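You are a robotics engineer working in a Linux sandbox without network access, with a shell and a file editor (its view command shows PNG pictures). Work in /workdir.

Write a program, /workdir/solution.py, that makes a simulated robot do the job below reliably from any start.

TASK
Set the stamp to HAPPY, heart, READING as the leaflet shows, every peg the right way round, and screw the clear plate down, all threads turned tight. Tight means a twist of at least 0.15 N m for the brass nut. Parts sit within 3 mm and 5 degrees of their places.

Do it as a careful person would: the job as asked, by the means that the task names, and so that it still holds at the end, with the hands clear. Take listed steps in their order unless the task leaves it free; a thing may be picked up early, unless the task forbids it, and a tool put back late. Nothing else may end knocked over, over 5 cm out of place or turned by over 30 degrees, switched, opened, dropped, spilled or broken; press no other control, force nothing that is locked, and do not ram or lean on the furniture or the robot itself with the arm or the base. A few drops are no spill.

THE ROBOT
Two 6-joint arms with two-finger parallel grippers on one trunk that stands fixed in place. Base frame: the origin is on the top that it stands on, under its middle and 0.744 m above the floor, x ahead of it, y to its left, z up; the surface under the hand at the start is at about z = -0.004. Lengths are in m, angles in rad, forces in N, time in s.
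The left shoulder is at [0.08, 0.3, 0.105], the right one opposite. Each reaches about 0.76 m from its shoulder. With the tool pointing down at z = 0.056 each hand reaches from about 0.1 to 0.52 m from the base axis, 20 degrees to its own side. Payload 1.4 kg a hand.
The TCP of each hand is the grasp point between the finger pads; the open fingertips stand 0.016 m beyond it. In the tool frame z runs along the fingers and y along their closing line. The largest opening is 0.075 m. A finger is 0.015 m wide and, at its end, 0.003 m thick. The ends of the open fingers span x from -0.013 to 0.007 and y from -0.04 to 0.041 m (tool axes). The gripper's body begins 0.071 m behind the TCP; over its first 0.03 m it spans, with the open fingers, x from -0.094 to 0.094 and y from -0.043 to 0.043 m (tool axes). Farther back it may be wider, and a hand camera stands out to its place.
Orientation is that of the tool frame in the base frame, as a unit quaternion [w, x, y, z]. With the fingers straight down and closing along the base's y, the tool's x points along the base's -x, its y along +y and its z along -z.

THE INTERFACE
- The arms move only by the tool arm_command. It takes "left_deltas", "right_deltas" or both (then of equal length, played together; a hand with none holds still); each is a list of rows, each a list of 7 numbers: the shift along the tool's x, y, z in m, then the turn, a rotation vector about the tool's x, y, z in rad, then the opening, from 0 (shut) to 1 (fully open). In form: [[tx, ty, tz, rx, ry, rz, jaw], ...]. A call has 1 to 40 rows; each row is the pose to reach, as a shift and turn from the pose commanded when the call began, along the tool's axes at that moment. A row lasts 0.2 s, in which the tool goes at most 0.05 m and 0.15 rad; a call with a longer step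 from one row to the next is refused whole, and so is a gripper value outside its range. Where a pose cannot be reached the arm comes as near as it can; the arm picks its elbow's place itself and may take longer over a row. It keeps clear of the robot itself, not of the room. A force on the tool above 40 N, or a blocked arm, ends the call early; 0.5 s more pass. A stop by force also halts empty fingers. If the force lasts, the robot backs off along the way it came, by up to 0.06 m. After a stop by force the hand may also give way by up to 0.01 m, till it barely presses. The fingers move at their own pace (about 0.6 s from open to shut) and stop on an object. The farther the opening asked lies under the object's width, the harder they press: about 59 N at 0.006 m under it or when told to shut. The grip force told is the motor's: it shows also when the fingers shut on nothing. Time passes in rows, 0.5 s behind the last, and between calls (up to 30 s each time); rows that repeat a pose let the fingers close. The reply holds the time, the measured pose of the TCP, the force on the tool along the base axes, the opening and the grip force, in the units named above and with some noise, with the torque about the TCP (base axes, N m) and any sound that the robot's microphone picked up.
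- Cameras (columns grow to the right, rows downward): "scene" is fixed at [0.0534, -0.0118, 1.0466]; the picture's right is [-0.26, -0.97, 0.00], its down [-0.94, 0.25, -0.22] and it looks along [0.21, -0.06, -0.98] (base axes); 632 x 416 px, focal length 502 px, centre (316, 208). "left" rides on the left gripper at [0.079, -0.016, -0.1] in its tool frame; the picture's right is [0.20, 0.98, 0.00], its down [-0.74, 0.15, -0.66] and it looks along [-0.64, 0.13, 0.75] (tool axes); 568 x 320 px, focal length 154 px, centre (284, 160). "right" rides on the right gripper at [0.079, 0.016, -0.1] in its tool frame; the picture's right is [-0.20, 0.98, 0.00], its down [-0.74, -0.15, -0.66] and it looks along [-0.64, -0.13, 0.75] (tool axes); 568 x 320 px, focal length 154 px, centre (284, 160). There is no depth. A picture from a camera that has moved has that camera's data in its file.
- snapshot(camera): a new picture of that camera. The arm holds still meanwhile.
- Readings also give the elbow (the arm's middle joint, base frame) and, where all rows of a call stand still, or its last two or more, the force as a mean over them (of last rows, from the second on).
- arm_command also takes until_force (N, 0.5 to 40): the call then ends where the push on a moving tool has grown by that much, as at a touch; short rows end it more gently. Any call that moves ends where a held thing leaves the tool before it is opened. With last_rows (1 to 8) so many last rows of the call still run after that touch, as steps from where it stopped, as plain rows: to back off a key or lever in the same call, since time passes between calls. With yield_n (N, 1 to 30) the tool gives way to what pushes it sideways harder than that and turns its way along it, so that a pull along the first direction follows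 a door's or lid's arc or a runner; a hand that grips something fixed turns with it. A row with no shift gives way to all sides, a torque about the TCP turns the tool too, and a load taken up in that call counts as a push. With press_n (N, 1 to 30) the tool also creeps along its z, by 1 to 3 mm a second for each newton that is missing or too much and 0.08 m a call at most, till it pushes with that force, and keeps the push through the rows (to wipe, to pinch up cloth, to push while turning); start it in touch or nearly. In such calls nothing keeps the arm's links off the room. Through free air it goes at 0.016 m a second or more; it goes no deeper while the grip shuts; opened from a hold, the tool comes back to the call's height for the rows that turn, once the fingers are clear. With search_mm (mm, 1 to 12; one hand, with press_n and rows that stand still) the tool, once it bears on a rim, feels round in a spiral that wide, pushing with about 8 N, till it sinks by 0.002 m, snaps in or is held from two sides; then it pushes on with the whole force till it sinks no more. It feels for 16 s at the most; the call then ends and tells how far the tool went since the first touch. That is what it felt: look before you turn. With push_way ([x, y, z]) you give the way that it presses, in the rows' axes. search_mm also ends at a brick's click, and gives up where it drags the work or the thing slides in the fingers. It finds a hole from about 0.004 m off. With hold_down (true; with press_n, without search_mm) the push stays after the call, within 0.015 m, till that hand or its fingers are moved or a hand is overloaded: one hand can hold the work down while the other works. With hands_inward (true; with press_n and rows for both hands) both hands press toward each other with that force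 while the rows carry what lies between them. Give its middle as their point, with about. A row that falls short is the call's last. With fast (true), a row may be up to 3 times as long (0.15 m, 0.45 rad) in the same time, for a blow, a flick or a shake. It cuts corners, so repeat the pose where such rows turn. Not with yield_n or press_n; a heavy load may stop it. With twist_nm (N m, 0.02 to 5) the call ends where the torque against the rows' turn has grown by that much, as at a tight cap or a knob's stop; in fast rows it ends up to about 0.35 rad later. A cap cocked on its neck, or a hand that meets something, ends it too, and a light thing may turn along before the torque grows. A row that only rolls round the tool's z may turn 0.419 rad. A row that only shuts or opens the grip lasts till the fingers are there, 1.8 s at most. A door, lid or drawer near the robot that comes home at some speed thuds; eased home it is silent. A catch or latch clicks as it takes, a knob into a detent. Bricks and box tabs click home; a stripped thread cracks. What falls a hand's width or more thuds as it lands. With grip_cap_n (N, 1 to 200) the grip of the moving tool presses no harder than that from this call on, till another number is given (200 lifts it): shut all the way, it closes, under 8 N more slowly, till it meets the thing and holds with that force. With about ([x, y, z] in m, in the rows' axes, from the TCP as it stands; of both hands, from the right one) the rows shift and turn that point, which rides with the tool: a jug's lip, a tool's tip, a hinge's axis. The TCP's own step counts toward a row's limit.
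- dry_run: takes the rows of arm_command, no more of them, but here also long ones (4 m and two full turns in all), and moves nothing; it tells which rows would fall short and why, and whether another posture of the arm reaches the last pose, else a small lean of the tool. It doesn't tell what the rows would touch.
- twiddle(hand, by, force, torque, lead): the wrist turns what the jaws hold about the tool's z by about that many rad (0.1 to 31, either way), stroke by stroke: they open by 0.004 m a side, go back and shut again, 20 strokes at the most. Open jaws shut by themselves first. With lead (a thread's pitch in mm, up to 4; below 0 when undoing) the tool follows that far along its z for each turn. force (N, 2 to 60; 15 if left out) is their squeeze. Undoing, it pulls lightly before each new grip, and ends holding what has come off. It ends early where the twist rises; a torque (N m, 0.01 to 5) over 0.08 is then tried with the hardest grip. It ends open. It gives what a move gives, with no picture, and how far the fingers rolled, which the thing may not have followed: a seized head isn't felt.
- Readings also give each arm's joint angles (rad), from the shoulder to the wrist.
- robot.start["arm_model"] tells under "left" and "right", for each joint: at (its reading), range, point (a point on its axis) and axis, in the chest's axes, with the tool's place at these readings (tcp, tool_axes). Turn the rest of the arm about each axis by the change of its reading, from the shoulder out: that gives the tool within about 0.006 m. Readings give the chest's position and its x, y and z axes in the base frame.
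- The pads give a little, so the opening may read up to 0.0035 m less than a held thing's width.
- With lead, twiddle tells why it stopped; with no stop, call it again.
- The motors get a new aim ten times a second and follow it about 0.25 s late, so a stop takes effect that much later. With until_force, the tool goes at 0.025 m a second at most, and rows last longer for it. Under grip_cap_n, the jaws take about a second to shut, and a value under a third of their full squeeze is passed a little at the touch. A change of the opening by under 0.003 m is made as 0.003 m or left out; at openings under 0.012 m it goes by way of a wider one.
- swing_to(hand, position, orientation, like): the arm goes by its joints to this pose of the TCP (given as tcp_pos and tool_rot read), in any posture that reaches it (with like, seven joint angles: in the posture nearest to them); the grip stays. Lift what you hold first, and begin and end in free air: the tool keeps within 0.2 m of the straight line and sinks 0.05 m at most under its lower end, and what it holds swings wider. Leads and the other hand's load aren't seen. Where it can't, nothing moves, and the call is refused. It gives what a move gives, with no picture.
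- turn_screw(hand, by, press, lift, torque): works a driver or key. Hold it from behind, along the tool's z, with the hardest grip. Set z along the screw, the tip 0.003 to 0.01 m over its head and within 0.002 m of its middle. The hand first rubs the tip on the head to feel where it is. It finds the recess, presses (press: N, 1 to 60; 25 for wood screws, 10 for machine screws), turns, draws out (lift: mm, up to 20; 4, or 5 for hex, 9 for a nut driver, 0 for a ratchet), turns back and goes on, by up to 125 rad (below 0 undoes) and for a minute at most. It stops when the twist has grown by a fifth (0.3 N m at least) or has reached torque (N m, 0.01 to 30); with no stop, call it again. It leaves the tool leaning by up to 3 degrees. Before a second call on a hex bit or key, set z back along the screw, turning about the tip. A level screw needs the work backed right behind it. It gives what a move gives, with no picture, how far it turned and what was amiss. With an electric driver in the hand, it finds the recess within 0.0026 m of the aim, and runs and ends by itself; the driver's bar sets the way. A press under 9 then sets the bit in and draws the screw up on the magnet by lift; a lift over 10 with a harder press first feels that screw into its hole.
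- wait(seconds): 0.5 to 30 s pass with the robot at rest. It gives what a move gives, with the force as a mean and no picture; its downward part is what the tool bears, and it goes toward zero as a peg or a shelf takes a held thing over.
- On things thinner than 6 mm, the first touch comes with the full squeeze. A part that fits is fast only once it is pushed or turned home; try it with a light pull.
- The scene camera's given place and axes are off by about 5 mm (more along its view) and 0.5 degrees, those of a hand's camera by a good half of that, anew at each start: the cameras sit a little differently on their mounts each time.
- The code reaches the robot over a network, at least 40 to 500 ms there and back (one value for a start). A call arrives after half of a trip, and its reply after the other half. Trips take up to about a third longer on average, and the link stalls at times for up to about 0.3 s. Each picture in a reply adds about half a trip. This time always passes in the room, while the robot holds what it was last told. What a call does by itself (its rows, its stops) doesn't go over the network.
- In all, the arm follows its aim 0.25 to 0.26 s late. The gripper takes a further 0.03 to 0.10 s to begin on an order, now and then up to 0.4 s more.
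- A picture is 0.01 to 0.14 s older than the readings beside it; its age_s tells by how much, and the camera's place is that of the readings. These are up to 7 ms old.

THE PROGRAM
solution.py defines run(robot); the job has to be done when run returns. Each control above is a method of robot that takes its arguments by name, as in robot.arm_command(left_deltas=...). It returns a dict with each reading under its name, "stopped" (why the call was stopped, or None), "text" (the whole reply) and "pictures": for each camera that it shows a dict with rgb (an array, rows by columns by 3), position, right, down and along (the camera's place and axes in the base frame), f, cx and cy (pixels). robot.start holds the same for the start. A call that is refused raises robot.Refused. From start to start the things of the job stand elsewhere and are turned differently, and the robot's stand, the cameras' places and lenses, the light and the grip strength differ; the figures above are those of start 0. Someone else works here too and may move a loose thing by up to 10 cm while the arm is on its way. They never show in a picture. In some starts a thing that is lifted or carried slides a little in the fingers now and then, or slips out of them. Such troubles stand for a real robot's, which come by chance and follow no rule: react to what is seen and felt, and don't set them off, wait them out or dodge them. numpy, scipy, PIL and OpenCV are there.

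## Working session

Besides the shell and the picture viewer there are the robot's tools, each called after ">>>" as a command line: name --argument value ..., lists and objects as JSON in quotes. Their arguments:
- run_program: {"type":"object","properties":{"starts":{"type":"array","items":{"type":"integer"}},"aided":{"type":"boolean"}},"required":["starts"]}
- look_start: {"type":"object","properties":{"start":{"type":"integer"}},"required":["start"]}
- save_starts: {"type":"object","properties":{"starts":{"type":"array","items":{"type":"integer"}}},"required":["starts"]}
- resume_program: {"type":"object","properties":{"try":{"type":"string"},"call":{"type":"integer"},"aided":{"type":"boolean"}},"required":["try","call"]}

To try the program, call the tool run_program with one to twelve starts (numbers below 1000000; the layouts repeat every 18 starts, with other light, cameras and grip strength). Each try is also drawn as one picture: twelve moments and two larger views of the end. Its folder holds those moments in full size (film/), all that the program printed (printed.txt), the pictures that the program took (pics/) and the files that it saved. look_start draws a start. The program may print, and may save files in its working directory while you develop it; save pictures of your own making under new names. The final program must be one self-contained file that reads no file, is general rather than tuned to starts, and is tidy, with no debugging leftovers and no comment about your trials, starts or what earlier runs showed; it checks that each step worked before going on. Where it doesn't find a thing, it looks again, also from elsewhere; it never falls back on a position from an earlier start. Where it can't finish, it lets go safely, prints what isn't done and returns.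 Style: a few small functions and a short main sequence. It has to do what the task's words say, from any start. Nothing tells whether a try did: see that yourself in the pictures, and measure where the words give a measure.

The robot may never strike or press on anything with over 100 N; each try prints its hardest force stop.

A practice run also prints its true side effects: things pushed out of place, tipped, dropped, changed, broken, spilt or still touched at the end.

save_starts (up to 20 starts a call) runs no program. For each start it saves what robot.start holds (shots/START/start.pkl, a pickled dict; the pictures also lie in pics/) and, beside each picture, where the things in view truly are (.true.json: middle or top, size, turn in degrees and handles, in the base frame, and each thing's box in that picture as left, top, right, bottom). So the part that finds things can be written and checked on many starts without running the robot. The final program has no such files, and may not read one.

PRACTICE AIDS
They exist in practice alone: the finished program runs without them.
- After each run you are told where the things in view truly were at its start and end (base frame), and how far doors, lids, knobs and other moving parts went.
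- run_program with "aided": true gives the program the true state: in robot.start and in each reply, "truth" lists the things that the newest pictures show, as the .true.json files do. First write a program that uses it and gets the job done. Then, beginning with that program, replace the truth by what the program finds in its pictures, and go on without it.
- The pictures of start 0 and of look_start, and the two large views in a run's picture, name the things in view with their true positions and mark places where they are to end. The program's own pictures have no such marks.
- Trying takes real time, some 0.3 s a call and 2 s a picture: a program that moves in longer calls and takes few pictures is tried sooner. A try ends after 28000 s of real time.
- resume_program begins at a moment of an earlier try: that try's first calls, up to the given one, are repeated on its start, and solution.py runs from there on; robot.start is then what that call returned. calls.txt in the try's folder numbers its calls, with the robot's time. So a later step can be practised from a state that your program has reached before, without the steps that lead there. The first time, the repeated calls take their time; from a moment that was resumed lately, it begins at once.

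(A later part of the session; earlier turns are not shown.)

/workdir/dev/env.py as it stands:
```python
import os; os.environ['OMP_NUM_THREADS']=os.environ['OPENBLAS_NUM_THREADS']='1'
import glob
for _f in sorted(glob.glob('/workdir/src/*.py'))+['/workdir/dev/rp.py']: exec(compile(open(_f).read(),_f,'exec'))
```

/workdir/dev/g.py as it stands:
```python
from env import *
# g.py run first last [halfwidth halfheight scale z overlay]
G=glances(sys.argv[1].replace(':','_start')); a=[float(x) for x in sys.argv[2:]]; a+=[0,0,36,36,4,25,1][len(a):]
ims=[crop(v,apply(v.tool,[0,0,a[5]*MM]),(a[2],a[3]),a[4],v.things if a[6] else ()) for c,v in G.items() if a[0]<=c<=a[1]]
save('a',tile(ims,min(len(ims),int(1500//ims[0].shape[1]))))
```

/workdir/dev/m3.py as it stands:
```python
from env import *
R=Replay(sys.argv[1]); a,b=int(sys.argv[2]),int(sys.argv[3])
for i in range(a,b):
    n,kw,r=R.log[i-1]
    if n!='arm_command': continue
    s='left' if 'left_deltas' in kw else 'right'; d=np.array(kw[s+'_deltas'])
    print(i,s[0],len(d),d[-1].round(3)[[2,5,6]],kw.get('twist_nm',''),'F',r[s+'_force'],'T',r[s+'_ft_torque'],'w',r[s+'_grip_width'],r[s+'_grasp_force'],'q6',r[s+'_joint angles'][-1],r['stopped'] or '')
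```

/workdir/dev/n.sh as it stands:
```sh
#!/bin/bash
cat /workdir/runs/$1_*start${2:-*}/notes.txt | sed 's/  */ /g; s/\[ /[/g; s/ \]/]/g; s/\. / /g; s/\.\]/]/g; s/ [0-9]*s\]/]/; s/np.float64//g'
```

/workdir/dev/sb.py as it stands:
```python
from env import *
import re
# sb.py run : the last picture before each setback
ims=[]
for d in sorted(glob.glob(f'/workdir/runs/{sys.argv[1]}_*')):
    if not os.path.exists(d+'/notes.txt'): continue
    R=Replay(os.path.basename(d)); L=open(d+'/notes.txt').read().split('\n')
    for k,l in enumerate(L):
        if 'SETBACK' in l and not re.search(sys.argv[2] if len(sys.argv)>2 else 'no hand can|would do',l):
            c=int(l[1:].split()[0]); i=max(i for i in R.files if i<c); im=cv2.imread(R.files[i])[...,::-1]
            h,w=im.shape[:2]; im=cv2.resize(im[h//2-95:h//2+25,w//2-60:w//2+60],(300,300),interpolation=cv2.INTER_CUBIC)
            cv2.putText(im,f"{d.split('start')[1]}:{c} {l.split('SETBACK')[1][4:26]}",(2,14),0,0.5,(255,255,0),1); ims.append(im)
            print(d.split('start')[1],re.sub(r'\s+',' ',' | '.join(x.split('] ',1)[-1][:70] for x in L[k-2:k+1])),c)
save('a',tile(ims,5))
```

View /workdir/v/a.png

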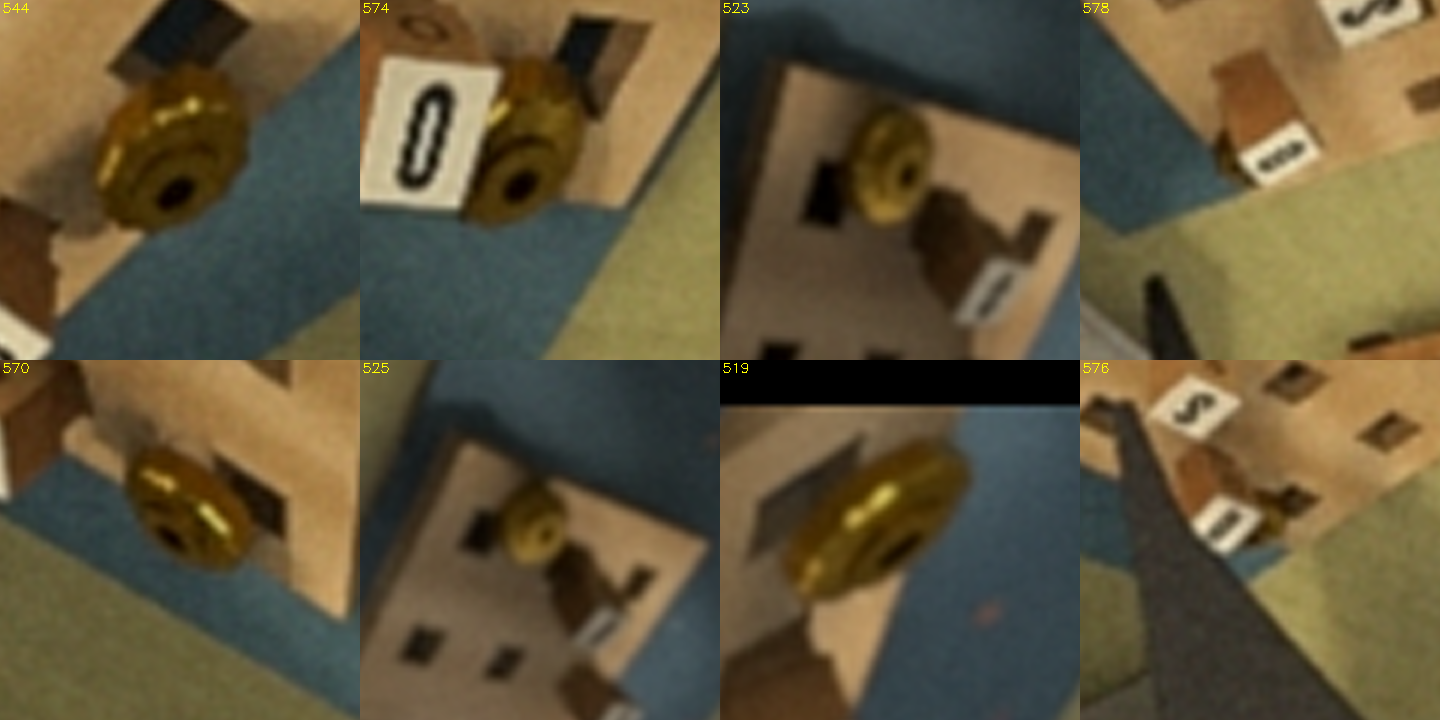

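```bash
cd /workdir/dev && ./n.sh 031 89 | grep -B42 -A8 'does not stand' | cut -c1-150
```

```text
[504] miss [-0.5 0.2 0.7 -4.5 9.5 -0.1] slop [-2.5 1.8 3.5 -19 6.6 -1.8]
[504] held 0.71 [-0.1 0.6 0] [-1 2 2] 0.0155
[504] PECK N 1 [-0.1 0.8] -5.3 [0.5 0.3 0] [-0.7, 0.3, -0.8]
[508] see N [0.78] [-0.1 0.2] 0.2
[508] miss [0.3 -0 -0.6 -1.9 0.3 -5.9] slop [-3 1.5 2.9 -12.8 -0.3 -2.2]
[508] read N [2.8 0.4 2.8 0.4] N 2.8
[508] plan G left cost 0.01 1.47 tilt 0.0 False
[514] see G [0.61, 0.57] [0.1 0.1] 0.1
[514] miss [-0.3 0.5 -0.4 2.3 2.6 3.5] slop [0.3 -0.3 0.4 2.8 1.8 -2]
[516] see G [0.47, 0.5] [0.2 0.1] 6.9
[516] see G [0.55, 0.52] [-0.1 -0] 0.1
[516] miss [-0.6 0.4 -0.4 4.3 5.7 -4.8] slop [0.3 -0.6 0.3 4.2 2.6 -3.4]
[517] grip 0.0158 0.0164356787041106 31.4
[522] miss [-1.8 0.9 -0.1 2.6 9 7.8] slop [-2.1 -0.3 1.2 -1.1 5.4 7.4]
[522] held 0.86 [0.2 0.1 0] [1 -0 -0] 0.0158
[524] miss [-1.7 0.4 0.1 1.8 -0.6 0.1] slop [-2.4 -0.6 1 2.4 3 5.1]
[524] held 0.86 [0.2 0 0] [1 0 -0] 0.0158
[526] miss [-0.9 -0.9 1.7 -1 -4.1 -1.4] slop [-2.8 -1 1.2 4.7 3.5 7.5]
[526] held 0.86 [0.2 0.1 -0] [0 -0 -2] 0.0158
[529] see G [0.56, 0.52] [0.3 -0.3] 0.0
[529] miss [-0.7 -0 0.1 -2.2 -3.8 -3.9] slop [-2.5 0.5 1 -2.2 -1.4 5.9]
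[529] plan G right cost 0.0 0.3 tilt 0.0 True
[536] see G [0.56, 0.52] [0.3 0.4] 0.2
[536] miss [-0.1 -1.2 3.1 -5.5 20.2 -0.6] slop [1 0.6 2.7 -1.7 18.9 5.4]
[538] see G [0.59, 0.55] [-0.3 0.3] 0.2
[538] miss [-1.8 1.4 0.1 -5.6 -21.8 -6.3] slop [-2.8 0.8 2.8 -10.5 1 -7.3]
[539] grip 0.0158 0.0164356787041106 32.3
[544] see holder [0.66, 0.63] [-0.1 -0.2] 0.3
[544] miss [-3.3 0.6 -0.5 -11.7 1.9 11.4] slop [-1.4 0.9 2 -7.5 0 4.5]
[544] held 0.93 [-0.1 -0.5 -0.1] [0 -1 -1] 0.0158
[546] see holder [0.6, 0.6] [-0.4 -2.3] 0.1
[546] see holder [0.65, 0.61] [0 -0.2] 0.0
[546] miss [0.4 -0.1 0.3 5.8 -7 -2] slop [-2.5 -0.1 0.5 -3.8 -7.1 4.7]
[546] held 0.93 [-0.1 -0.5 -0.1] [-0 -1 -1] 0.0158
[548] see holder [0.64, 0.61] [0 -0.4] 0.1
[548] miss [0.8 -0.3 2 -1.8 -9.8 -3.5] slop [-2.5 0.3 0.2 -9.3 -11.1 3.7]
[548] held 0.93 [-0.2 -0.5 0] [0 0 -1] 0.0158
[548] PECK G 0 [-0.2 1.2] -4.1 [0.6 -0.1 -0.1] [1.6, 0.5, 0.9]
[552] see G [0.53] [1 1.6] 0.0
[552] see G [0.52] [0.6 1.1] 0.1
[552] miss [0.4 -2.4 1.2 19.1 -5.3 4.1] slop [-2.1 -3.5 0.1 10.2 -7.3 11.3]
[552] read G [-0 0.3 -0 0.3] Y 0.6
[552] SETBACK the G does not stand as it should
[639] rejected peg 0.34 [0.3264 -0.1538 0.0436]
[639] rejected plate 0.41 [0.2482 0.3038 0.0403]
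[639] rejected nut 0.38 [0.3041 -0.3196 0.0622]
[639] rejected peg 0.43 [0.4154 -0.0949 0.0102]
[679] rejected peg 0.35 [0.3959 -0.1672 0.0435]
[679] rejected plate 0.51 [0.0348 0.2374 0.069]
[679] rejected nut 0.47 [0.1306 0.5342 0.0102]
[679] rejected peg 0.41 [0.0273 0.2958 0.0269]
```

```bash
cd /workdir/dev && python3 m3.py 031_start89 544 553; python3 g.py '031*89' 544 552 45 60 4 25 1
```

```text
545 r 19 [0.024 0.007 0.   ]  F [-1.3, -0.7, -0.9] T [0.01, 0.06, 0.03] w 0.0158 31.7 q6 -0.614 
547 r 24 [ 0.009 -0.001  0.   ]  F [1.6, 0.5, 0.9] T [0.0, 0.01, -0.01] w 0.0158 32.3 q6 -0.62 
549 r 16 [0.011 0.001 0.   ]  F [1.0, 1.7, 7.5] T [-0.04, 0.07, 0.04] w 0.0158 31.6 q6 -0.618 
550 r 2 [ 0.   -0.    0.36]  F [-0.4, -0.5, 1.4] T [-0.07, 0.03, -0.03] w 0.0267 0.0 q6 -0.62 
551 r 20 [-0.047  0.     0.36 ]  F [2.3, 2.1, 0.8] T [0.0, 0.01, -0.01] w 0.0267 0.1 q6 -0.623 
```

View /workdir/v/a.png

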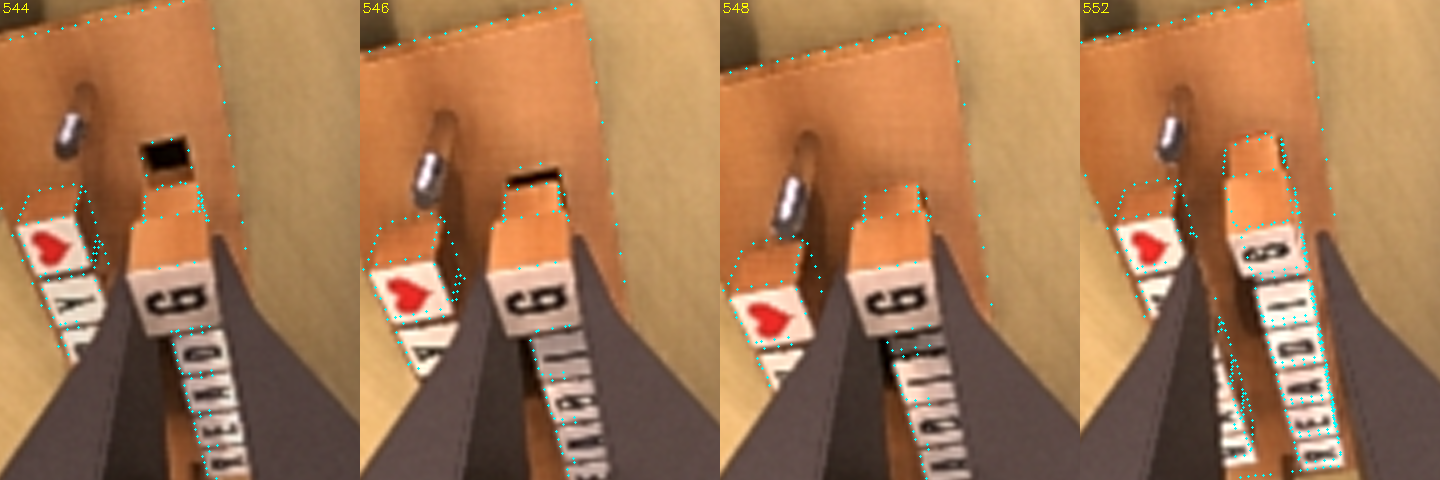

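```bash
cd /workdir/dev && python3 sb.py 031 'not found|was found|left the tool|does not stand' | cut -c1-260
```

```text
73 plan nut right cost 0.0 0.0 tilt 0.0 True | see nut [0.04, 0.13] [-10.6 -1.1] 0.1 | SETBACK the nut is no longer where it was 625
78 miss [ 1. -0.7 7.9 -4.2 -14.8 0. ] slop [-1. -1.1 1. -0.1 | grip 0.0 0.02418072540553682 0.0 | SETBACK the fingers did not close on the nut 685
79 grip 0.0232 0.023145456323825357 38.3 | see holder [0.07, 0.29] [-7.5 6.1] 1.0 | SETBACK the holder is no longer where it was 674
80 plan nut right cost 0.0 1.33 tilt 0.0 False | see nut [0.03, 0.11] [-0.1 18.2] 0.1 | SETBACK the nut is no longer where it was 518
80 nut height 0.62 -0.4 -88.5 | grip 0.0 0.024004948482127038 42.0 | SETBACK the fingers did not close on the nut 693
80 nut height 0.56 -0.6 -88.5 | grip 0.0 0.024004948482127038 41.2 | SETBACK the fingers did not close on the nut 797
81 miss [ 0.5 -1.7 18.5 2.8 -41.5 12. ] slop [ -2.4 -3. -1.1 11 | grip 0.0 0.011726362603516519 26.7 | SETBACK the fingers did not close on the plate 540
81 miss [ 1.8 -0.6 19. -8. -24.2 10.1] slop [-1.3 1. 0.3 -5.8 | grip 0.0 0.011726362611843708 26.5 | SETBACK the fingers did not close on the plate 641
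81 miss [ -1. 0.4 19.1 -9.7 -36.4 18.3] slop [-1.8 0.7 -0.7 -7.5 - | grip 0.0 0.011726362632494203 32.7 | SETBACK the fingers did not close on the plate 743
81 miss [ 0.4 0.5 18.9 -3.6 -42.9 15.1] slop [-2.3 0.3 -0.1 -3.4 - | grip 0.0 0.011726362636627376 30.7 | SETBACK the fingers did not close on the plate 845
81 miss [ 0.7 -0.5 18.9 -4.9 -22. 14.5] slop [-1.1 -0. 1.8 4. | grip 0.0 0.011726362609035978 30.1 | SETBACK the fingers did not close on the plate 946
83 miss [-0.4 -1.9 -1.5 -7.2 12.3 3.4] slop [-0.4 -0.7 1.4 -4.6 7. 2 | held 0.38 [-0.1 -0.9 -0.1] [-4. 2. 8.] 0.0164 | SETBACK the G slid too far in the fingers 613
```

View /workdir/v/a.png

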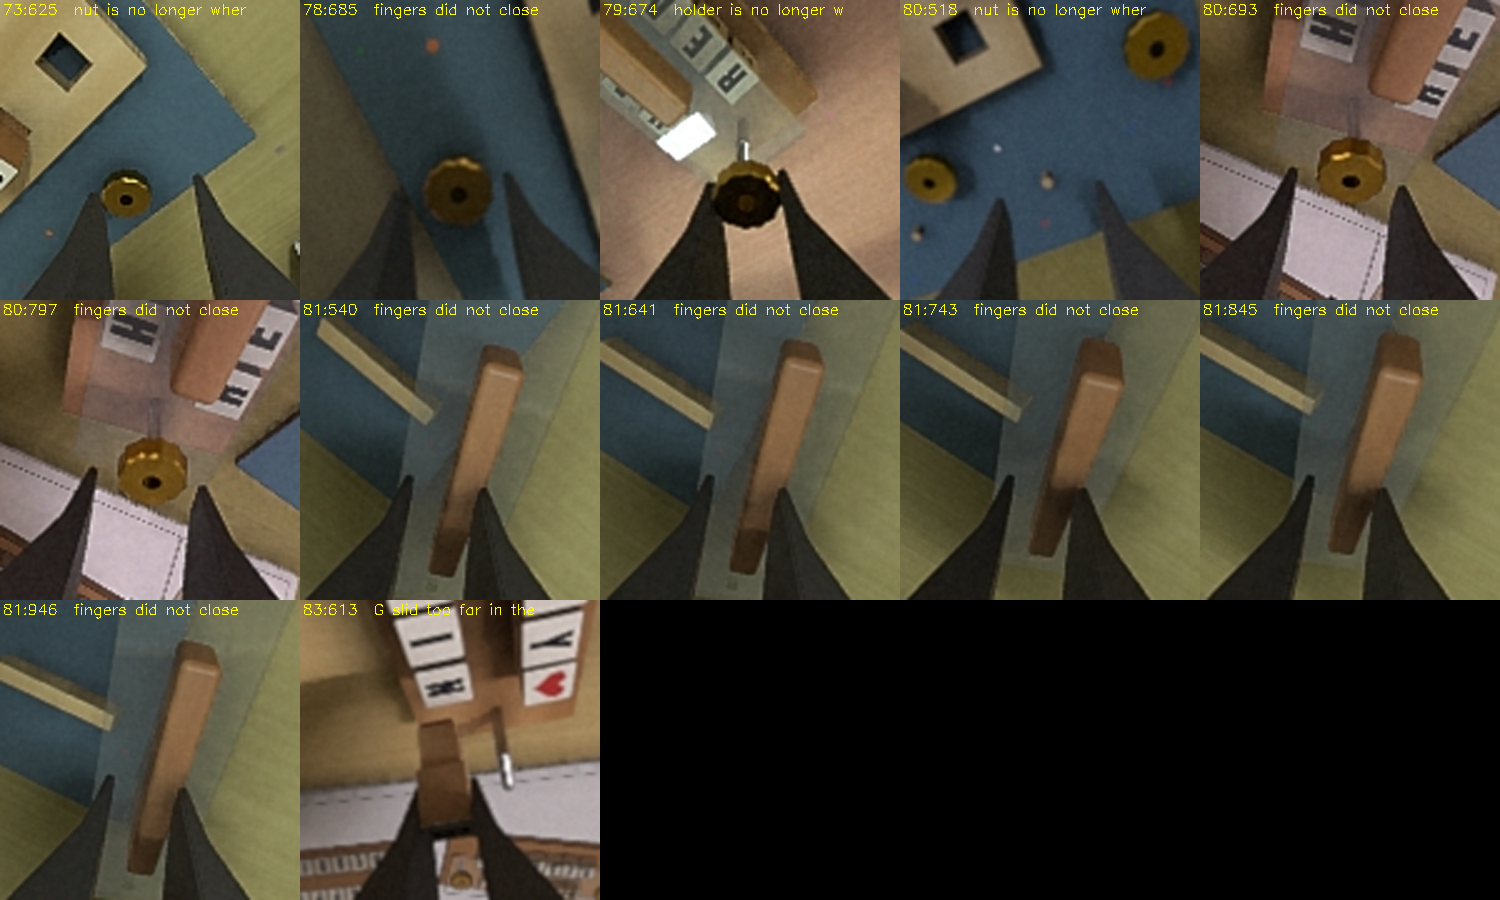

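```bash
cd /workdir/dev && ./n.sh 031 81 | grep -A14 'plan plate' | cut -c1-130 | (head -16; echo ...; tail -20); python3 g.py '031*81' 525 540 45 60 3.3 25 1
```

```text
[526] plan plate left cost 0.06 0.09 tilt 0.0 True
[531] see plate [0.67, 0.63] [-0 0.1] 0.4
[531] miss [-0.4 -0.7 -3.4 -8.1 2.6 -8.1] slop [0.1 1.5 -1.6 -6.5 3 -0.6]
[533] see plate [0.71, 0.67] [0 0] 0.2
[533] miss [-1.7 -0.6 18.8 4.5 -10.4 23.3] slop [-0.4 -0.6 1 4.8 4.8 8.4]
[535] see plate [0.72, 0.68] [0 0] 0.2
[535] miss [-1.6 -0.6 18.5 5.1 -12.7 22.3] slop [-0.7 -0.6 0.4 4.6 2.6 5.4]
[537] see plate [0.69, 0.66] [0 -0] 0.4
[537] miss [0 -1.8 1.4 21.9 3.9 12.9] slop [0.6 -4.6 -1.4 15.9 7.1 0.1]
[539] see plate [0.7, 0.66] [0.1 -0] 0.3
[539] miss [0.5 -1.7 18.5 2.8 -41.5 12] slop [-2.4 -3 -1.1 11 -14.9 5.9]
[540] grip 0.0 0.011726362603516519 26.7
[540] SETBACK the fingers did not close on the plate
[628] rejected peg 0.37 [0.3104 0.1577 0.0428]
[628] rejected plate 0.46 [0.4003 0.2173 0.0385]
--
...
```

View /workdir/v/a.png

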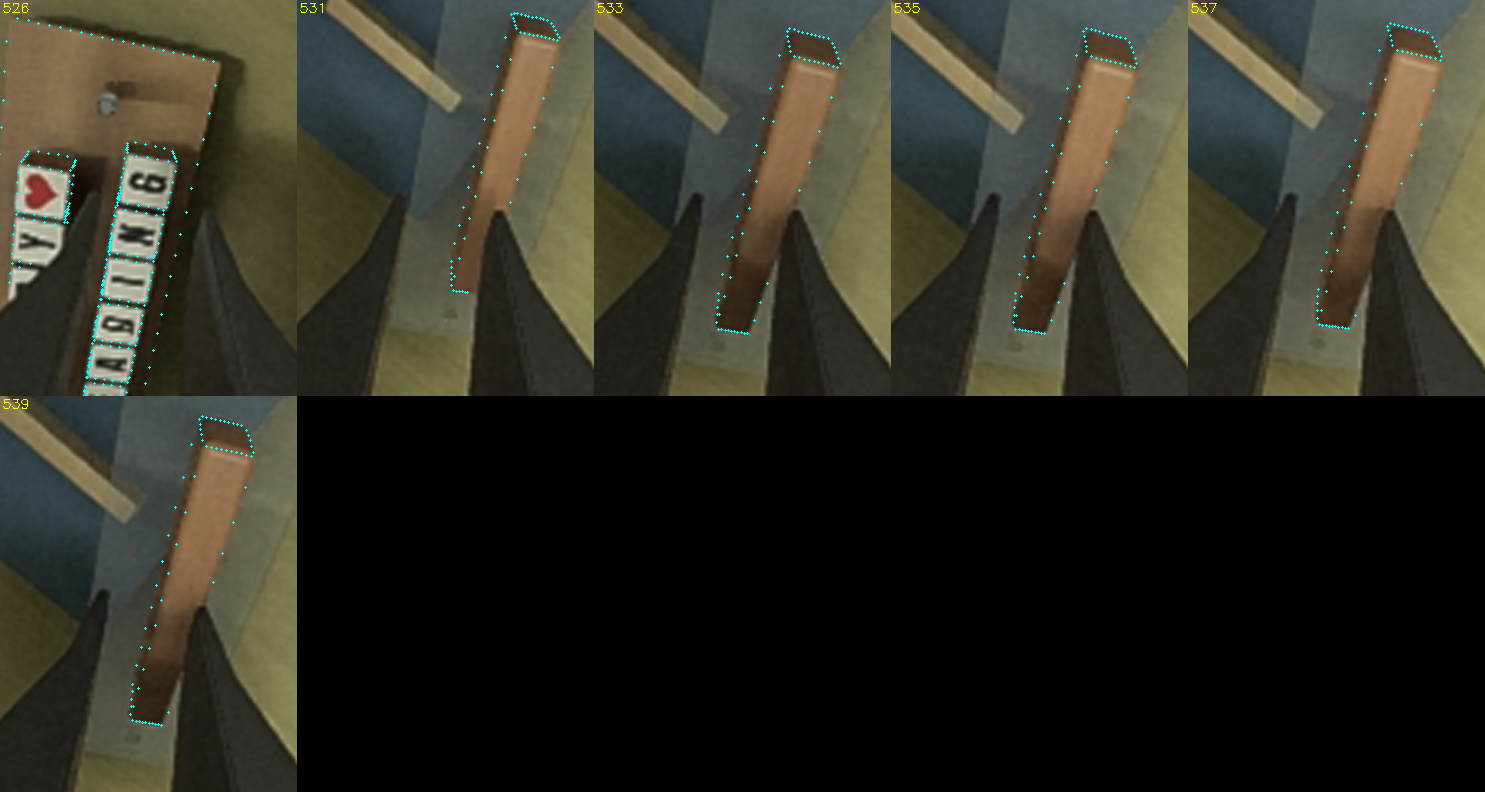

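```bash
cd /workdir && cat src/10_arm.py src/20_view.py
```

```text
# ---------------------------------------------------------------- the arms

JOINT_AXES = np.eye(3)[[2, 1, 1, 1, 0, 2]]
FULL_OPENING = 0.075
STIFFNESS = np.repeat([80, 10], 3)
TREMOR = np.array([5.5, 15, -11.5, 10, 9, 7]) * 1e-3
# Rows: the base's pose, joint zeros, sag under weight, backlash, the camera's mount.
USUAL_ERRORS = np.array([[0, 0, 0.004, 0, -0.01, 0], [0] * 6, [0, -0.02, 0.02, -0.12, -0.13, 0],
                         [-0.0026, -0.0009, -0.0003, -0.0014, -0.0014, -0.0007], [0] * 6])
ERROR_SPREAD = np.array([[0.01, 0.005, 0.01, 0.005, 0.01, 1e-5], [0.015] * 3 + [0.06] * 3, [0.05] * 6,
                         [0.001] * 6, [0.004] * 3 + [0.005] * 3])


class Arm:
    """One arm with its hand: kinematics, calibration and moves in the table's frame."""

    def __init__(self, robot, side):
        self.robot, self.side, self.outward = robot, side, 1 if side == "left" else -1
        model, chest = robot.start["arm_model"][side], np.array(robot.start["chest position"])
        point, axis, at, span = (np.delete(model[key], 2, 0) for key in ("point", "axis", "at", "range"))
        base = np.r_[point[0, :2], point[1, 2]]
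        wrist = point[4] + axis[4] * (axis[4] @ (point[5] - point[4]))
        self.links = norm(np.diff([base, *point[1:4], wrist], axis=0), axis=1)
        self.tip = np.dot(model["tool_axes"], model["tcp"] - wrist)
        self.base = pose(base + chest)
        tool = frame(model["tool_axes"], model["tcp"] + chest)
        self.mount = inv(tool) @ camera_pose(robot.start["pictures"][side])
        self.motors = self.order = self.ik(inv(self.base) @ tool)
        sense = np.sign([a @ F[:3, :3] @ b for a, F, b in zip(axis, self.frames(self.motors), JOINT_AXES)])
        self.low, self.high = np.sort(sense * (span.T - at), 0) + self.motors
        self.errors = USUAL_ERRORS.copy()
        self.way, self.opening = np.zeros(6), FULL_OPENING
        self.reply, self.in_step = robot.start, False

    def frames(self, q):
        """The frames of the six joints and of the tool, from the arm's base."""
        steps = np.zeros((6, 3))
        steps[[1, 2, 3, 4], [0, 2, 2, 2]] = self.links
        joints = pose(steps, np.asarray(q)[..., None] * JOINT_AXES)
        frames = [joints[..., 0, :, :]]
        for i in range(1, 6):
            frames.append(frames[-1] @ joints[..., i, :, :])
        return frames + [frames[-1] @ pose(self.tip)]

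    def ik(self, T):
        offset, upper, fore, drop = self.links
        x, y, z = np.moveaxis(T[..., :3, 3] - T[..., :3, :3] @ self.tip, -1, 0)
        swivel = np.arctan2(y, x)
        R = turned("z", -swivel) @ T
        pitch = np.arctan2(R[..., 0, 2], R[..., 2, 2]) % (2 * np.pi)
        x, z = np.hypot(x, y) - offset - drop * np.sin(pitch), z - drop * np.cos(pitch)
        with np.errstate(invalid="ignore"):
            elbow = np.arccos((x * x + z * z - upper ** 2 - fore ** 2) / (2 * upper * fore))
            swing = np.arcsin(-R[..., 1, 2])
        shoulder = np.arctan2(x, z) - np.arctan2(fore * np.sin(elbow), upper + fore * np.cos(elbow))
        roll = np.arctan2(R[..., 1, 0], R[..., 1, 1])
        return np.stack([swivel, shoulder, elbow, pitch - shoulder - elbow, swing, roll], -1)

    def levers(self, q, back=0):
        """The torque on each joint from an upward push on the tool, so far behind its grasp point."""
        *joints, tool = self.frames(q)
        point = tool[..., :3, 3] - back * tool[..., :3, 2]
        return np.stack([np.cross(F[..., :3, :3] @ a, point - F[..., :3, 3])[..., 2] for F, a in zip(joints, JOINT_AXES)], -1)

    def bend(self, q, errors):
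        """How far the links stand from the angles that the motors tell."""
        return errors[..., 1, :] + errors[..., 2, :] * self.levers(q, 0.1)

    def tool_at(self, q, errors=None):
        errors = self.errors if errors is None else errors
        foot = self.base @ pose(errors[..., 0, :3], errors[..., 0, 3:])
        return foot @ self.frames(q + self.bend(q, errors))[-1]

    def joints_for(self, T):
        q = self.ik(inv(self.base @ pose(self.errors[0, :3], self.errors[0, 3:])) @ T)
        return q - self.bend(q - self.bend(q, self.errors), self.errors)

    def slack(self, q):
        """How far a posture stays from the joints' limits and from a stretched elbow."""
        low = self.low + [0, 0, 0.45, 0, 0, 0]
        return np.nan_to_num(np.minimum(q - low, self.high - q).min(-1), nan=-1)

    @property
    def q(self):
        return self.motors + self.errors[3] * self.way

    @property
    def tool(self):
        return self.tool_at(self.q)

    @property
    def width(self):
        return self.reply[self.side + "_grip_width"]

    @property
    def twist(self):
        """The torque that resists a clockwise turn about the vertical."""
        return self.reply[self.side + "_ft_torque"][2]

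    def note(self, told):
        motors = self.ik(inv(self.base) @ told)
        self.way = np.clip(self.way + (motors - self.motors) / np.maximum(-self.errors[3], 0.002), -1, 1)
        self.motors = motors

    def call(self, control, **arguments):
        try:
            self.reply = getattr(self.robot, control)(**arguments)
        except self.robot.Refused as refusal:
            raise Trouble(f"the {self.side} arm refused a move: {refusal}")
        w, *xyz = self.reply[self.side + "_tool_rot"]
        self.note(pose(self.reply[self.side + "_tcp_pos"], Rotation.from_quat([*xyz, w]).as_rotvec()))
        if "short" in self.reply["text"]: note("SHORT", self.reply["text"][:200], self.reply["text"][-300:]) #DEV
        if self.reply["stopped"] or "short" in self.reply["text"]:
            self.in_step = False
        return self.reply

    def get_in_step(self):
        """Makes the commanded pose known, since rows count from it."""
        if not self.in_step:
            self.order = np.clip(self.motors, self.low + 0.03, self.high - 0.03)
            T = self.base @ self.frames(self.order)[-1]
            *xyz, w = Rotation.from_matrix(T[:3, :3]).as_quat().tolist()
            reply = self.call("swing_to", hand=self.side, position=T[:3, 3].tolist(), orientation=[w, *xyz])
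            self.in_step = not reply["stopped"]

    def rows(self, orders):
        D = inv(self.frames(self.order)[-1]) @ self.frames(np.array(orders[:40]))[-1]
        return np.c_[D[:, :3, 3], turn_of(D), [self.opening / FULL_OPENING] * len(D)]

    def allows(self, path):
        """Whether the arm would keep clear of the robot itself along these postures."""
        orders = np.vstack([np.linspace(a, b, 5)[1:] for a, b in zip([self.order, *path], path)])
        with suppress(self.robot.Refused):
            return "short" not in self.robot.dry_run(**{self.side + "_deltas": self.rows(orders).tolist()})["text"]

    def send(self, orders, **options):
        """Plays joint orders as rows; tells why the arm stopped early, if it did."""
        while len(orders):
            rows = self.rows(orders)
            rows = rows[np.maximum.accumulate(norm(rows[:, 3:6], axis=1)) < 2.8]
            self.order, orders = orders[len(rows) - 1], orders[len(rows):]
            stopped = self.call("arm_command", **{self.side + "_deltas": rows.tolist()}, **options)["stopped"]
            if stopped:
                return stopped

    def follow(self, path, pace=0.04, exact=False):
        """Moves through joint postures. An exact move trembles a little, which frees the joints of their friction."""
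        if (self.slack(np.array(path)) < 0).any():
            raise Trouble(f"a pose is out of the {self.side} arm's reach")
        self.get_in_step()
        orders = [self.order]
        for goal in path:
            way = self.frames(np.linspace(orders[-1], goal, 9))[-1][:, :3, 3]
            rows = max(8 * norm(np.diff(way, axis=0), axis=1).max() / pace, self.sweep(goal - orders[-1]) / (0.06 if exact else 0.14))
            orders += list(np.linspace(orders[-1], goal, int(rows) + 2)[1:])
        strength = np.r_[[1.5] * (len(orders) - 1), np.linspace(1.8, 0.7, 11), 0] if exact else np.zeros(len(orders))
        tremor = np.outer(strength * (-1) ** np.arange(len(strength)), TREMOR)
        orders = (orders[1:] + orders[-1:] * 12)[:len(tremor)] + tremor
        stopped = self.send(np.clip(orders, self.low + 0.005, self.high - 0.005))
        if stopped:
            raise Trouble(f"the {self.side} arm was stopped: {stopped}")

    def bearing_down(self, path, force):
        """Orders that lead the soft joints along a path, against their friction and with this downward push."""
        return path - force * self.levers(path) / STIFFNESS + abs(TREMOR) * np.tanh(np.gradient(path, axis=0) / 0.001)

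    @staticmethod
    def sweep(step):
        """A bound on how far the tool turns in a step of the joints."""
        return abs(step[0]) + np.hypot(step[4], abs(step[1:4].sum()) + abs(step[5]))

    def grip(self, opening, force=200):
        self.get_in_step()
        self.opening = opening
        self.send([self.order] * 2, grip_cap_n=force)

    def look(self):
        picture = self.robot.snapshot(camera=self.side)["pictures"][self.side]
        self.note(camera_pose(picture) @ inv(self.mount))
        return View(self, picture)

    def posture(self, swivel, reach, height, pitch=0, swing=0, roll=0):
        """Joints for a wrist at this reach and height, swivelled toward the arm's own side."""
        wrist = turned("z", swivel * self.outward) @ shifted("x", reach) @ shifted("z", height)
        return self.ik(wrist @ turned("y", np.pi - pitch) @ turned("x", swing) @ turned("z", roll) @ pose(self.tip))

    def tucked(self, q):
        """A high posture with the swivel and the roll of this one."""
        return self.posture(q[0] * self.outward, 0.3, 0.2, 0.15, 0, q[5])

    @cached_property
    def parked(self):
        return self.posture(0.9, 0.28, 0.2, 0.15)

    @cached_property
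    def lookouts(self):
        """Varied postures that keep the hand well above the table and off the camera's pole."""
        spans = [(-1.35, 0.9), (0.18, 0.47), (0.13, 0.2), (-0.15, 0.6), (-0.6, 0.6), (-1.9, 1.9)]
        q = self.posture(*DICE.uniform(*np.transpose(spans), (5000, 6)).T)
        q = q[self.slack(q) > 0.06]
        x, y, z = apply(self.tool_at(q), np.vstack(hand_parts(FULL_OPENING))).T
        return q[((z > 0.1) & (x < 0.42 + 0.4 * z) & (np.hypot(x, y) > 0.08) & (x > 0)).all(0)]

    def views_of(self, targets, count):
        """The lookouts that together see these points best from all sides, in a short order."""
        cameras = self.tool_at(self.lookouts) @ self.mount
        x, y, z = np.moveaxis(apply(inv(cameras), targets), -1, 0)
        ray = cameras[:, None, :3, 3] - targets
        worth = (abs(x) < 1.6 * z) * (y > -0.9 * z) * (y < -0.3 * z) * ray[..., 2] / norm(ray, axis=-1) ** 4
        side = np.arctan2(ray[..., 1], ray[..., 0]) // (np.pi / 2) % 4
        worth = worth[..., None] * (0.05 + (side[..., None] == np.arange(4)))
        worth *= DICE.uniform(0.7, 1, (len(worth), 1, 1))
        chosen = []
        for _ in range(count):
            gain = np.log(20 + worth[chosen].sum(0) + worth).sum((1, 2))
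            gain[chosen] = 0
            chosen.append(gain.argmax())
        tour = [self.q]
        while chosen:
            chosen.sort(key=lambda i: -norm((self.lookouts[i] - tour[-1]) * [2, 1, 1, 1, 1, 1]))
            tour.append(self.lookouts[chosen.pop()])
        return tour[1:]


def camera_pose(picture):
    return frame([picture["right"], picture["down"], picture["along"]], picture["position"])


# ---------------------------------------------------------------- pictures

class View:
    """A picture from a hand's camera, placed by the arm's calibration."""

    def __init__(self, arm, picture):
        self.arm, self.motors, self.way, self.opening = arm, arm.motors, arm.way, arm.width
        self.rgb = picture["rgb"]
        self.size = np.array(self.rgb.shape[1::-1])
        self.K = np.array([[picture["f"], 0, picture["cx"] - 0.5], [0, picture["f"], picture["cy"] - 0.5], [0, 0, 1]])
        self.slop, self.give = np.zeros(6), np.repeat([0.3 * MM, 0.001], 3)
        self.place()

    def place(self):
        """Finds the camera's pose, and how it changes with each of the arm's errors."""
        errors = self.arm.errors + 1e-5 * np.eye(31, 30, -1).reshape(-1, 5, 6)
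        tools = self.arm.tool_at(self.motors + errors[:, 3] * self.way, errors)
        cameras = tools @ self.arm.mount @ pose(errors[:, 4, :3], errors[:, 4, 3:])
        self.slopes = np.c_[cameras[1:, :3, 3] - cameras[0, :3, 3], turn_of(cameras[1:] @ inv(cameras[0]))].T / 1e-5
        self.T = nudged(cameras[0], self.slop)
        self.tool = self.T @ inv(cameras[0]) @ tools[0]
        self.__dict__.pop("clear", None)

    def project(self, points):
        spots = apply(inv(self.T), points) @ self.K.T
        return spots[..., :2] / np.maximum(spots[..., 2:], 1e-3)

    def hit(self, pixels, level):
        """Where the rays through these pixels meet a level."""
        rays = np.c_[pixels, np.ones(len(pixels))] @ (self.T[:3, :3] @ inv(self.K)).T
        return self.T[:3, 3] + rays * (level - self.T[2, 3]) / np.minimum(rays[:, 2:], -0.05)

    def plane(self, T, unit):
        """The map from a plane, counted in this unit, into the picture."""
        return (self.K @ (inv(self.T) @ T)[:3])[:, [0, 1, 3]] * [unit, unit, 1]

    def from_above(self, image, corner, cell, count):
        return sample(image, mapped(self.plane(corner, cell), np.mgrid[:count, :count].T))

    def soft(self):
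        return cv2.GaussianBlur(np.float32(self.rgb), (0, 0), 0.55)

    @property
    @lru_cache(12)
    def white(self):
        return self.soft() @ np.float32([0.1, 0.4, 0.5])

    @cached_property
    def grain(self):
        xx, _, yy = slopes_of(self.soft())
        return np.percentile((xx + yy)[self.clear], 35)

    @property
    @lru_cache(12)
    def field(self):
        return edge_field(self.soft(), self.grain)

    @cached_property
    def labels(self):
        return upright_labels(self)

    @cached_property
    def clear(self):
        """The pixels that the hand itself doesn't cover."""
        clear = np.pad(np.ones(self.size[::-1] - 4, np.uint8), 2)
        for part in hand_parts(self.opening)[:-1]:
            cv2.fillConvexPoly(clear, cv2.convexHull(np.int32(self.project(apply(self.tool, part)).round())), 0)
        return cv2.erode(clear, np.ones((3, 3))) > 0

    def sees(self, points, things):
        """Which points are in the picture, hidden neither by the hand nor by these things."""
        into, half = blocks_of(things)
        start, half = apply(into, points), half[:, None] - 0.4 * MM
        ray = apply(into, self.T[None, :3, 3]) - start + 1e-12
        enter, leave = np.sort([(-half - start) / ray, (half - start) / ray], 0)
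        hidden = (np.maximum(enter.max(-1), 0) < leave.min(-1))[sum((thing.shape.opaque for thing in things), [])].any(0)
        return ~hidden & (sample(np.uint8(self.clear), self.project(points)[None])[0] > 0)


def sample(image, pixels, how=cv2.INTER_LINEAR):
    return cv2.remap(image, np.float32(np.clip(pixels, -9, 9999)), None, how, borderMode=cv2.BORDER_REPLICATE)


def nudged(T, step, axes=np.eye(3)):
    """A pose shifted, and turned about its own origin, along the given axes."""
    return pose(T[:3, 3] + step[..., :3] @ axes.T, step[..., 3:6] @ axes.T) @ pose(-T[:3, 3]) @ T
```

```bash
cd /workdir/dev && ./n.sh 031 78 | grep -B13 'did not close' | cut -c1-130; ./n.sh 031 80 | grep -B8 'did not close' | cut -c1-130;  ./n.sh 031 79 | grep -B10 'holder is no' | cut -c1-130; ./n.sh 031 83 | grep -B12 'slid too' | cut -c1-130; python3 g.py '031*78' 672 685 40 40 3.7 25 1
```

```text
[671] miss [-0 -0.2 1 5.6 -1 -10.9] slop [1.2 1 -0.4 1.5 2.8 -12.3]
[671] plan nut right cost 0.23 0.52 tilt 12.0 True
[676] see nut [0.72, 0.68] [0.3 0.2] 0.0
[676] miss [-1.8 0.5 -7.5 1.8 19.2 -2.3] slop [-0.7 -1.7 -0.2 0.5 4.3 -3.5]
[678] see nut [0.63, 0.59] [0 0.2] 0.0
[678] miss [1.1 -0.4 6.9 1.3 -13.1 -2.9] slop [-0.7 -1.2 0.6 0.7 1.1 -2.9]
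[680] see nut [0.6, 0.6] [0.2 -0.3] 1.0
[680] miss [0.8 1.4 5.3 1.7 -9.4 3.9] slop [0.4 0.4 0.3 2 3.5 -0.2]
[682] see nut [0.69, 0.65] [-0 0.3] 0.0
[682] miss [0.5 0.3 4.2 -0.3 -8 4.6] slop [-0.5 -0.9 0.8 -0.4 2.3 -2.1]
[684] see nut [0.64, 0.6] [-0.1 0] 0.0
[684] miss [1 -0.7 7.9 -4.2 -14.8 0] slop [-1 -1.1 1 -0.1 0.7 -3.9]
[685] grip 0.0 0.02418072540553682 0.0
[685] SETBACK the fingers did not close on the nut
[684] see nut [0.71, 0.68] [-0 0.2] 0.0
[684] miss [0 0.7 0.2 2.9 -0.2 4.1] slop [-0.1 1.5 -0.1 -10.5 -2.4 2.8]
[690] see holder [0.57, 0.53] [-0 -0.2] 0.3
[690] miss [0.6 1.5 -4.1 1.8 6.6 10.8] slop [-0.4 -0.5 -0.3 0.2 -2.1 3.8]
[692] see holder [0.58, 0.54] [-0 -0] 0.0
[692] miss [0.7 -0.5 8.6 -9.9 -17.9 -3.3] slop [-0.8 0.2 0.1 -1.3 -4 3.1]
[692] nut height 0.62 -0.4 -88.5
[693] grip 0.0 0.024004948482127038 42.0
[693] SETBACK the fingers did not close on the nut
--
[787] nut height 0.54 -0.3 -88.5
[788] grip 0.0241 0.024004948482127038 54.0
[791] STROKE 0.21 0.05 : -2 -1 H -176.1
[796] see holder [0.48, 0.54] [-2 -0.1] 0.8
[796] see holder [0.59, 0.55] [0 -0.1] 0.1
[796] miss [-0.3 -1.9 7.6 -10 -13.6 -17.8] slop [-2.7 1.1 -0 0.2 -9.8 -11.5]
[796] nut height 0.56 -0.6 -88.5
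[797] grip 0.0 0.024004948482127038 41.2
[797] SETBACK the fingers did not close on the nut
[662] see nut [-0.02, 0.63] [-1.9 10.5] 0.3
[662] see nut [0.66, 0.62] [0 0.1] 0.0
[662] miss [0.3 9.5 -6.3 32.6 36.6 14] slop [-1.3 -0.2 -1.1 4.9 -2.9 -8.8]
[662] plan nut right cost 0.0 0.0 tilt 0.0 True
[666] see nut [0.56, 0.52] [-0 0.5] 0.0
[666] miss [0 -1.3 1.1 0.5 20.5 4.5] slop [2.1 -0.2 0.9 1.8 16 9.1]
[668] see nut [0.63, 0.6] [-0 0.6] 0.0
[668] miss [-0.4 -0.3 1.3 27.4 8.7 -3.8] slop [2.6 -3.6 -0.2 27.8 26.2 5.4]
[669] grip 0.0232 0.023145456323825357 38.3
[674] see holder [0.07, 0.29] [-7.5 6.1] 1.0
[674] SETBACK the holder is no longer where it was
[597] plan G right cost 0.19 2.01 tilt -30.0 True
[603] see G [0.71, 0.67] [0.1 0.9] 0.1
[603] miss [0.1 -6 1.1 -5 15.5 6] slop [1.5 -5 3.2 -3 13.4 9]
[605] see G [0.65, 0.6] [-0 0.1] 0.3
[605] miss [-1.9 0.2 -1.1 15.8 -5.9 -3.2] slop [-0.6 -5.8 0.1 12.9 5.7 6.2]
[607] see G [0.67, 0.63] [-0 0] 0.1
[607] miss [-1.6 -0.8 -0.6 5.4 -1.4 2.1] slop [0.3 -6.5 0.6 13.1 8 7.5]
[608] grip 0.0164 0.017124466908389514 36.1
[613] see holder [0.48, 0.73] [0.1 2.4] 0.2
[613] see holder [0.76, 0.72] [0.1 0] 0.0
[613] miss [-0.4 -1.9 -1.5 -7.2 12.3 3.4] slop [-0.4 -0.7 1.4 -4.6 7 2.7]
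[613] held 0.38 [-0.1 -0.9 -0.1] [-4 2 8] 0.0164
[613] SETBACK the G slid too far in the fingers
```

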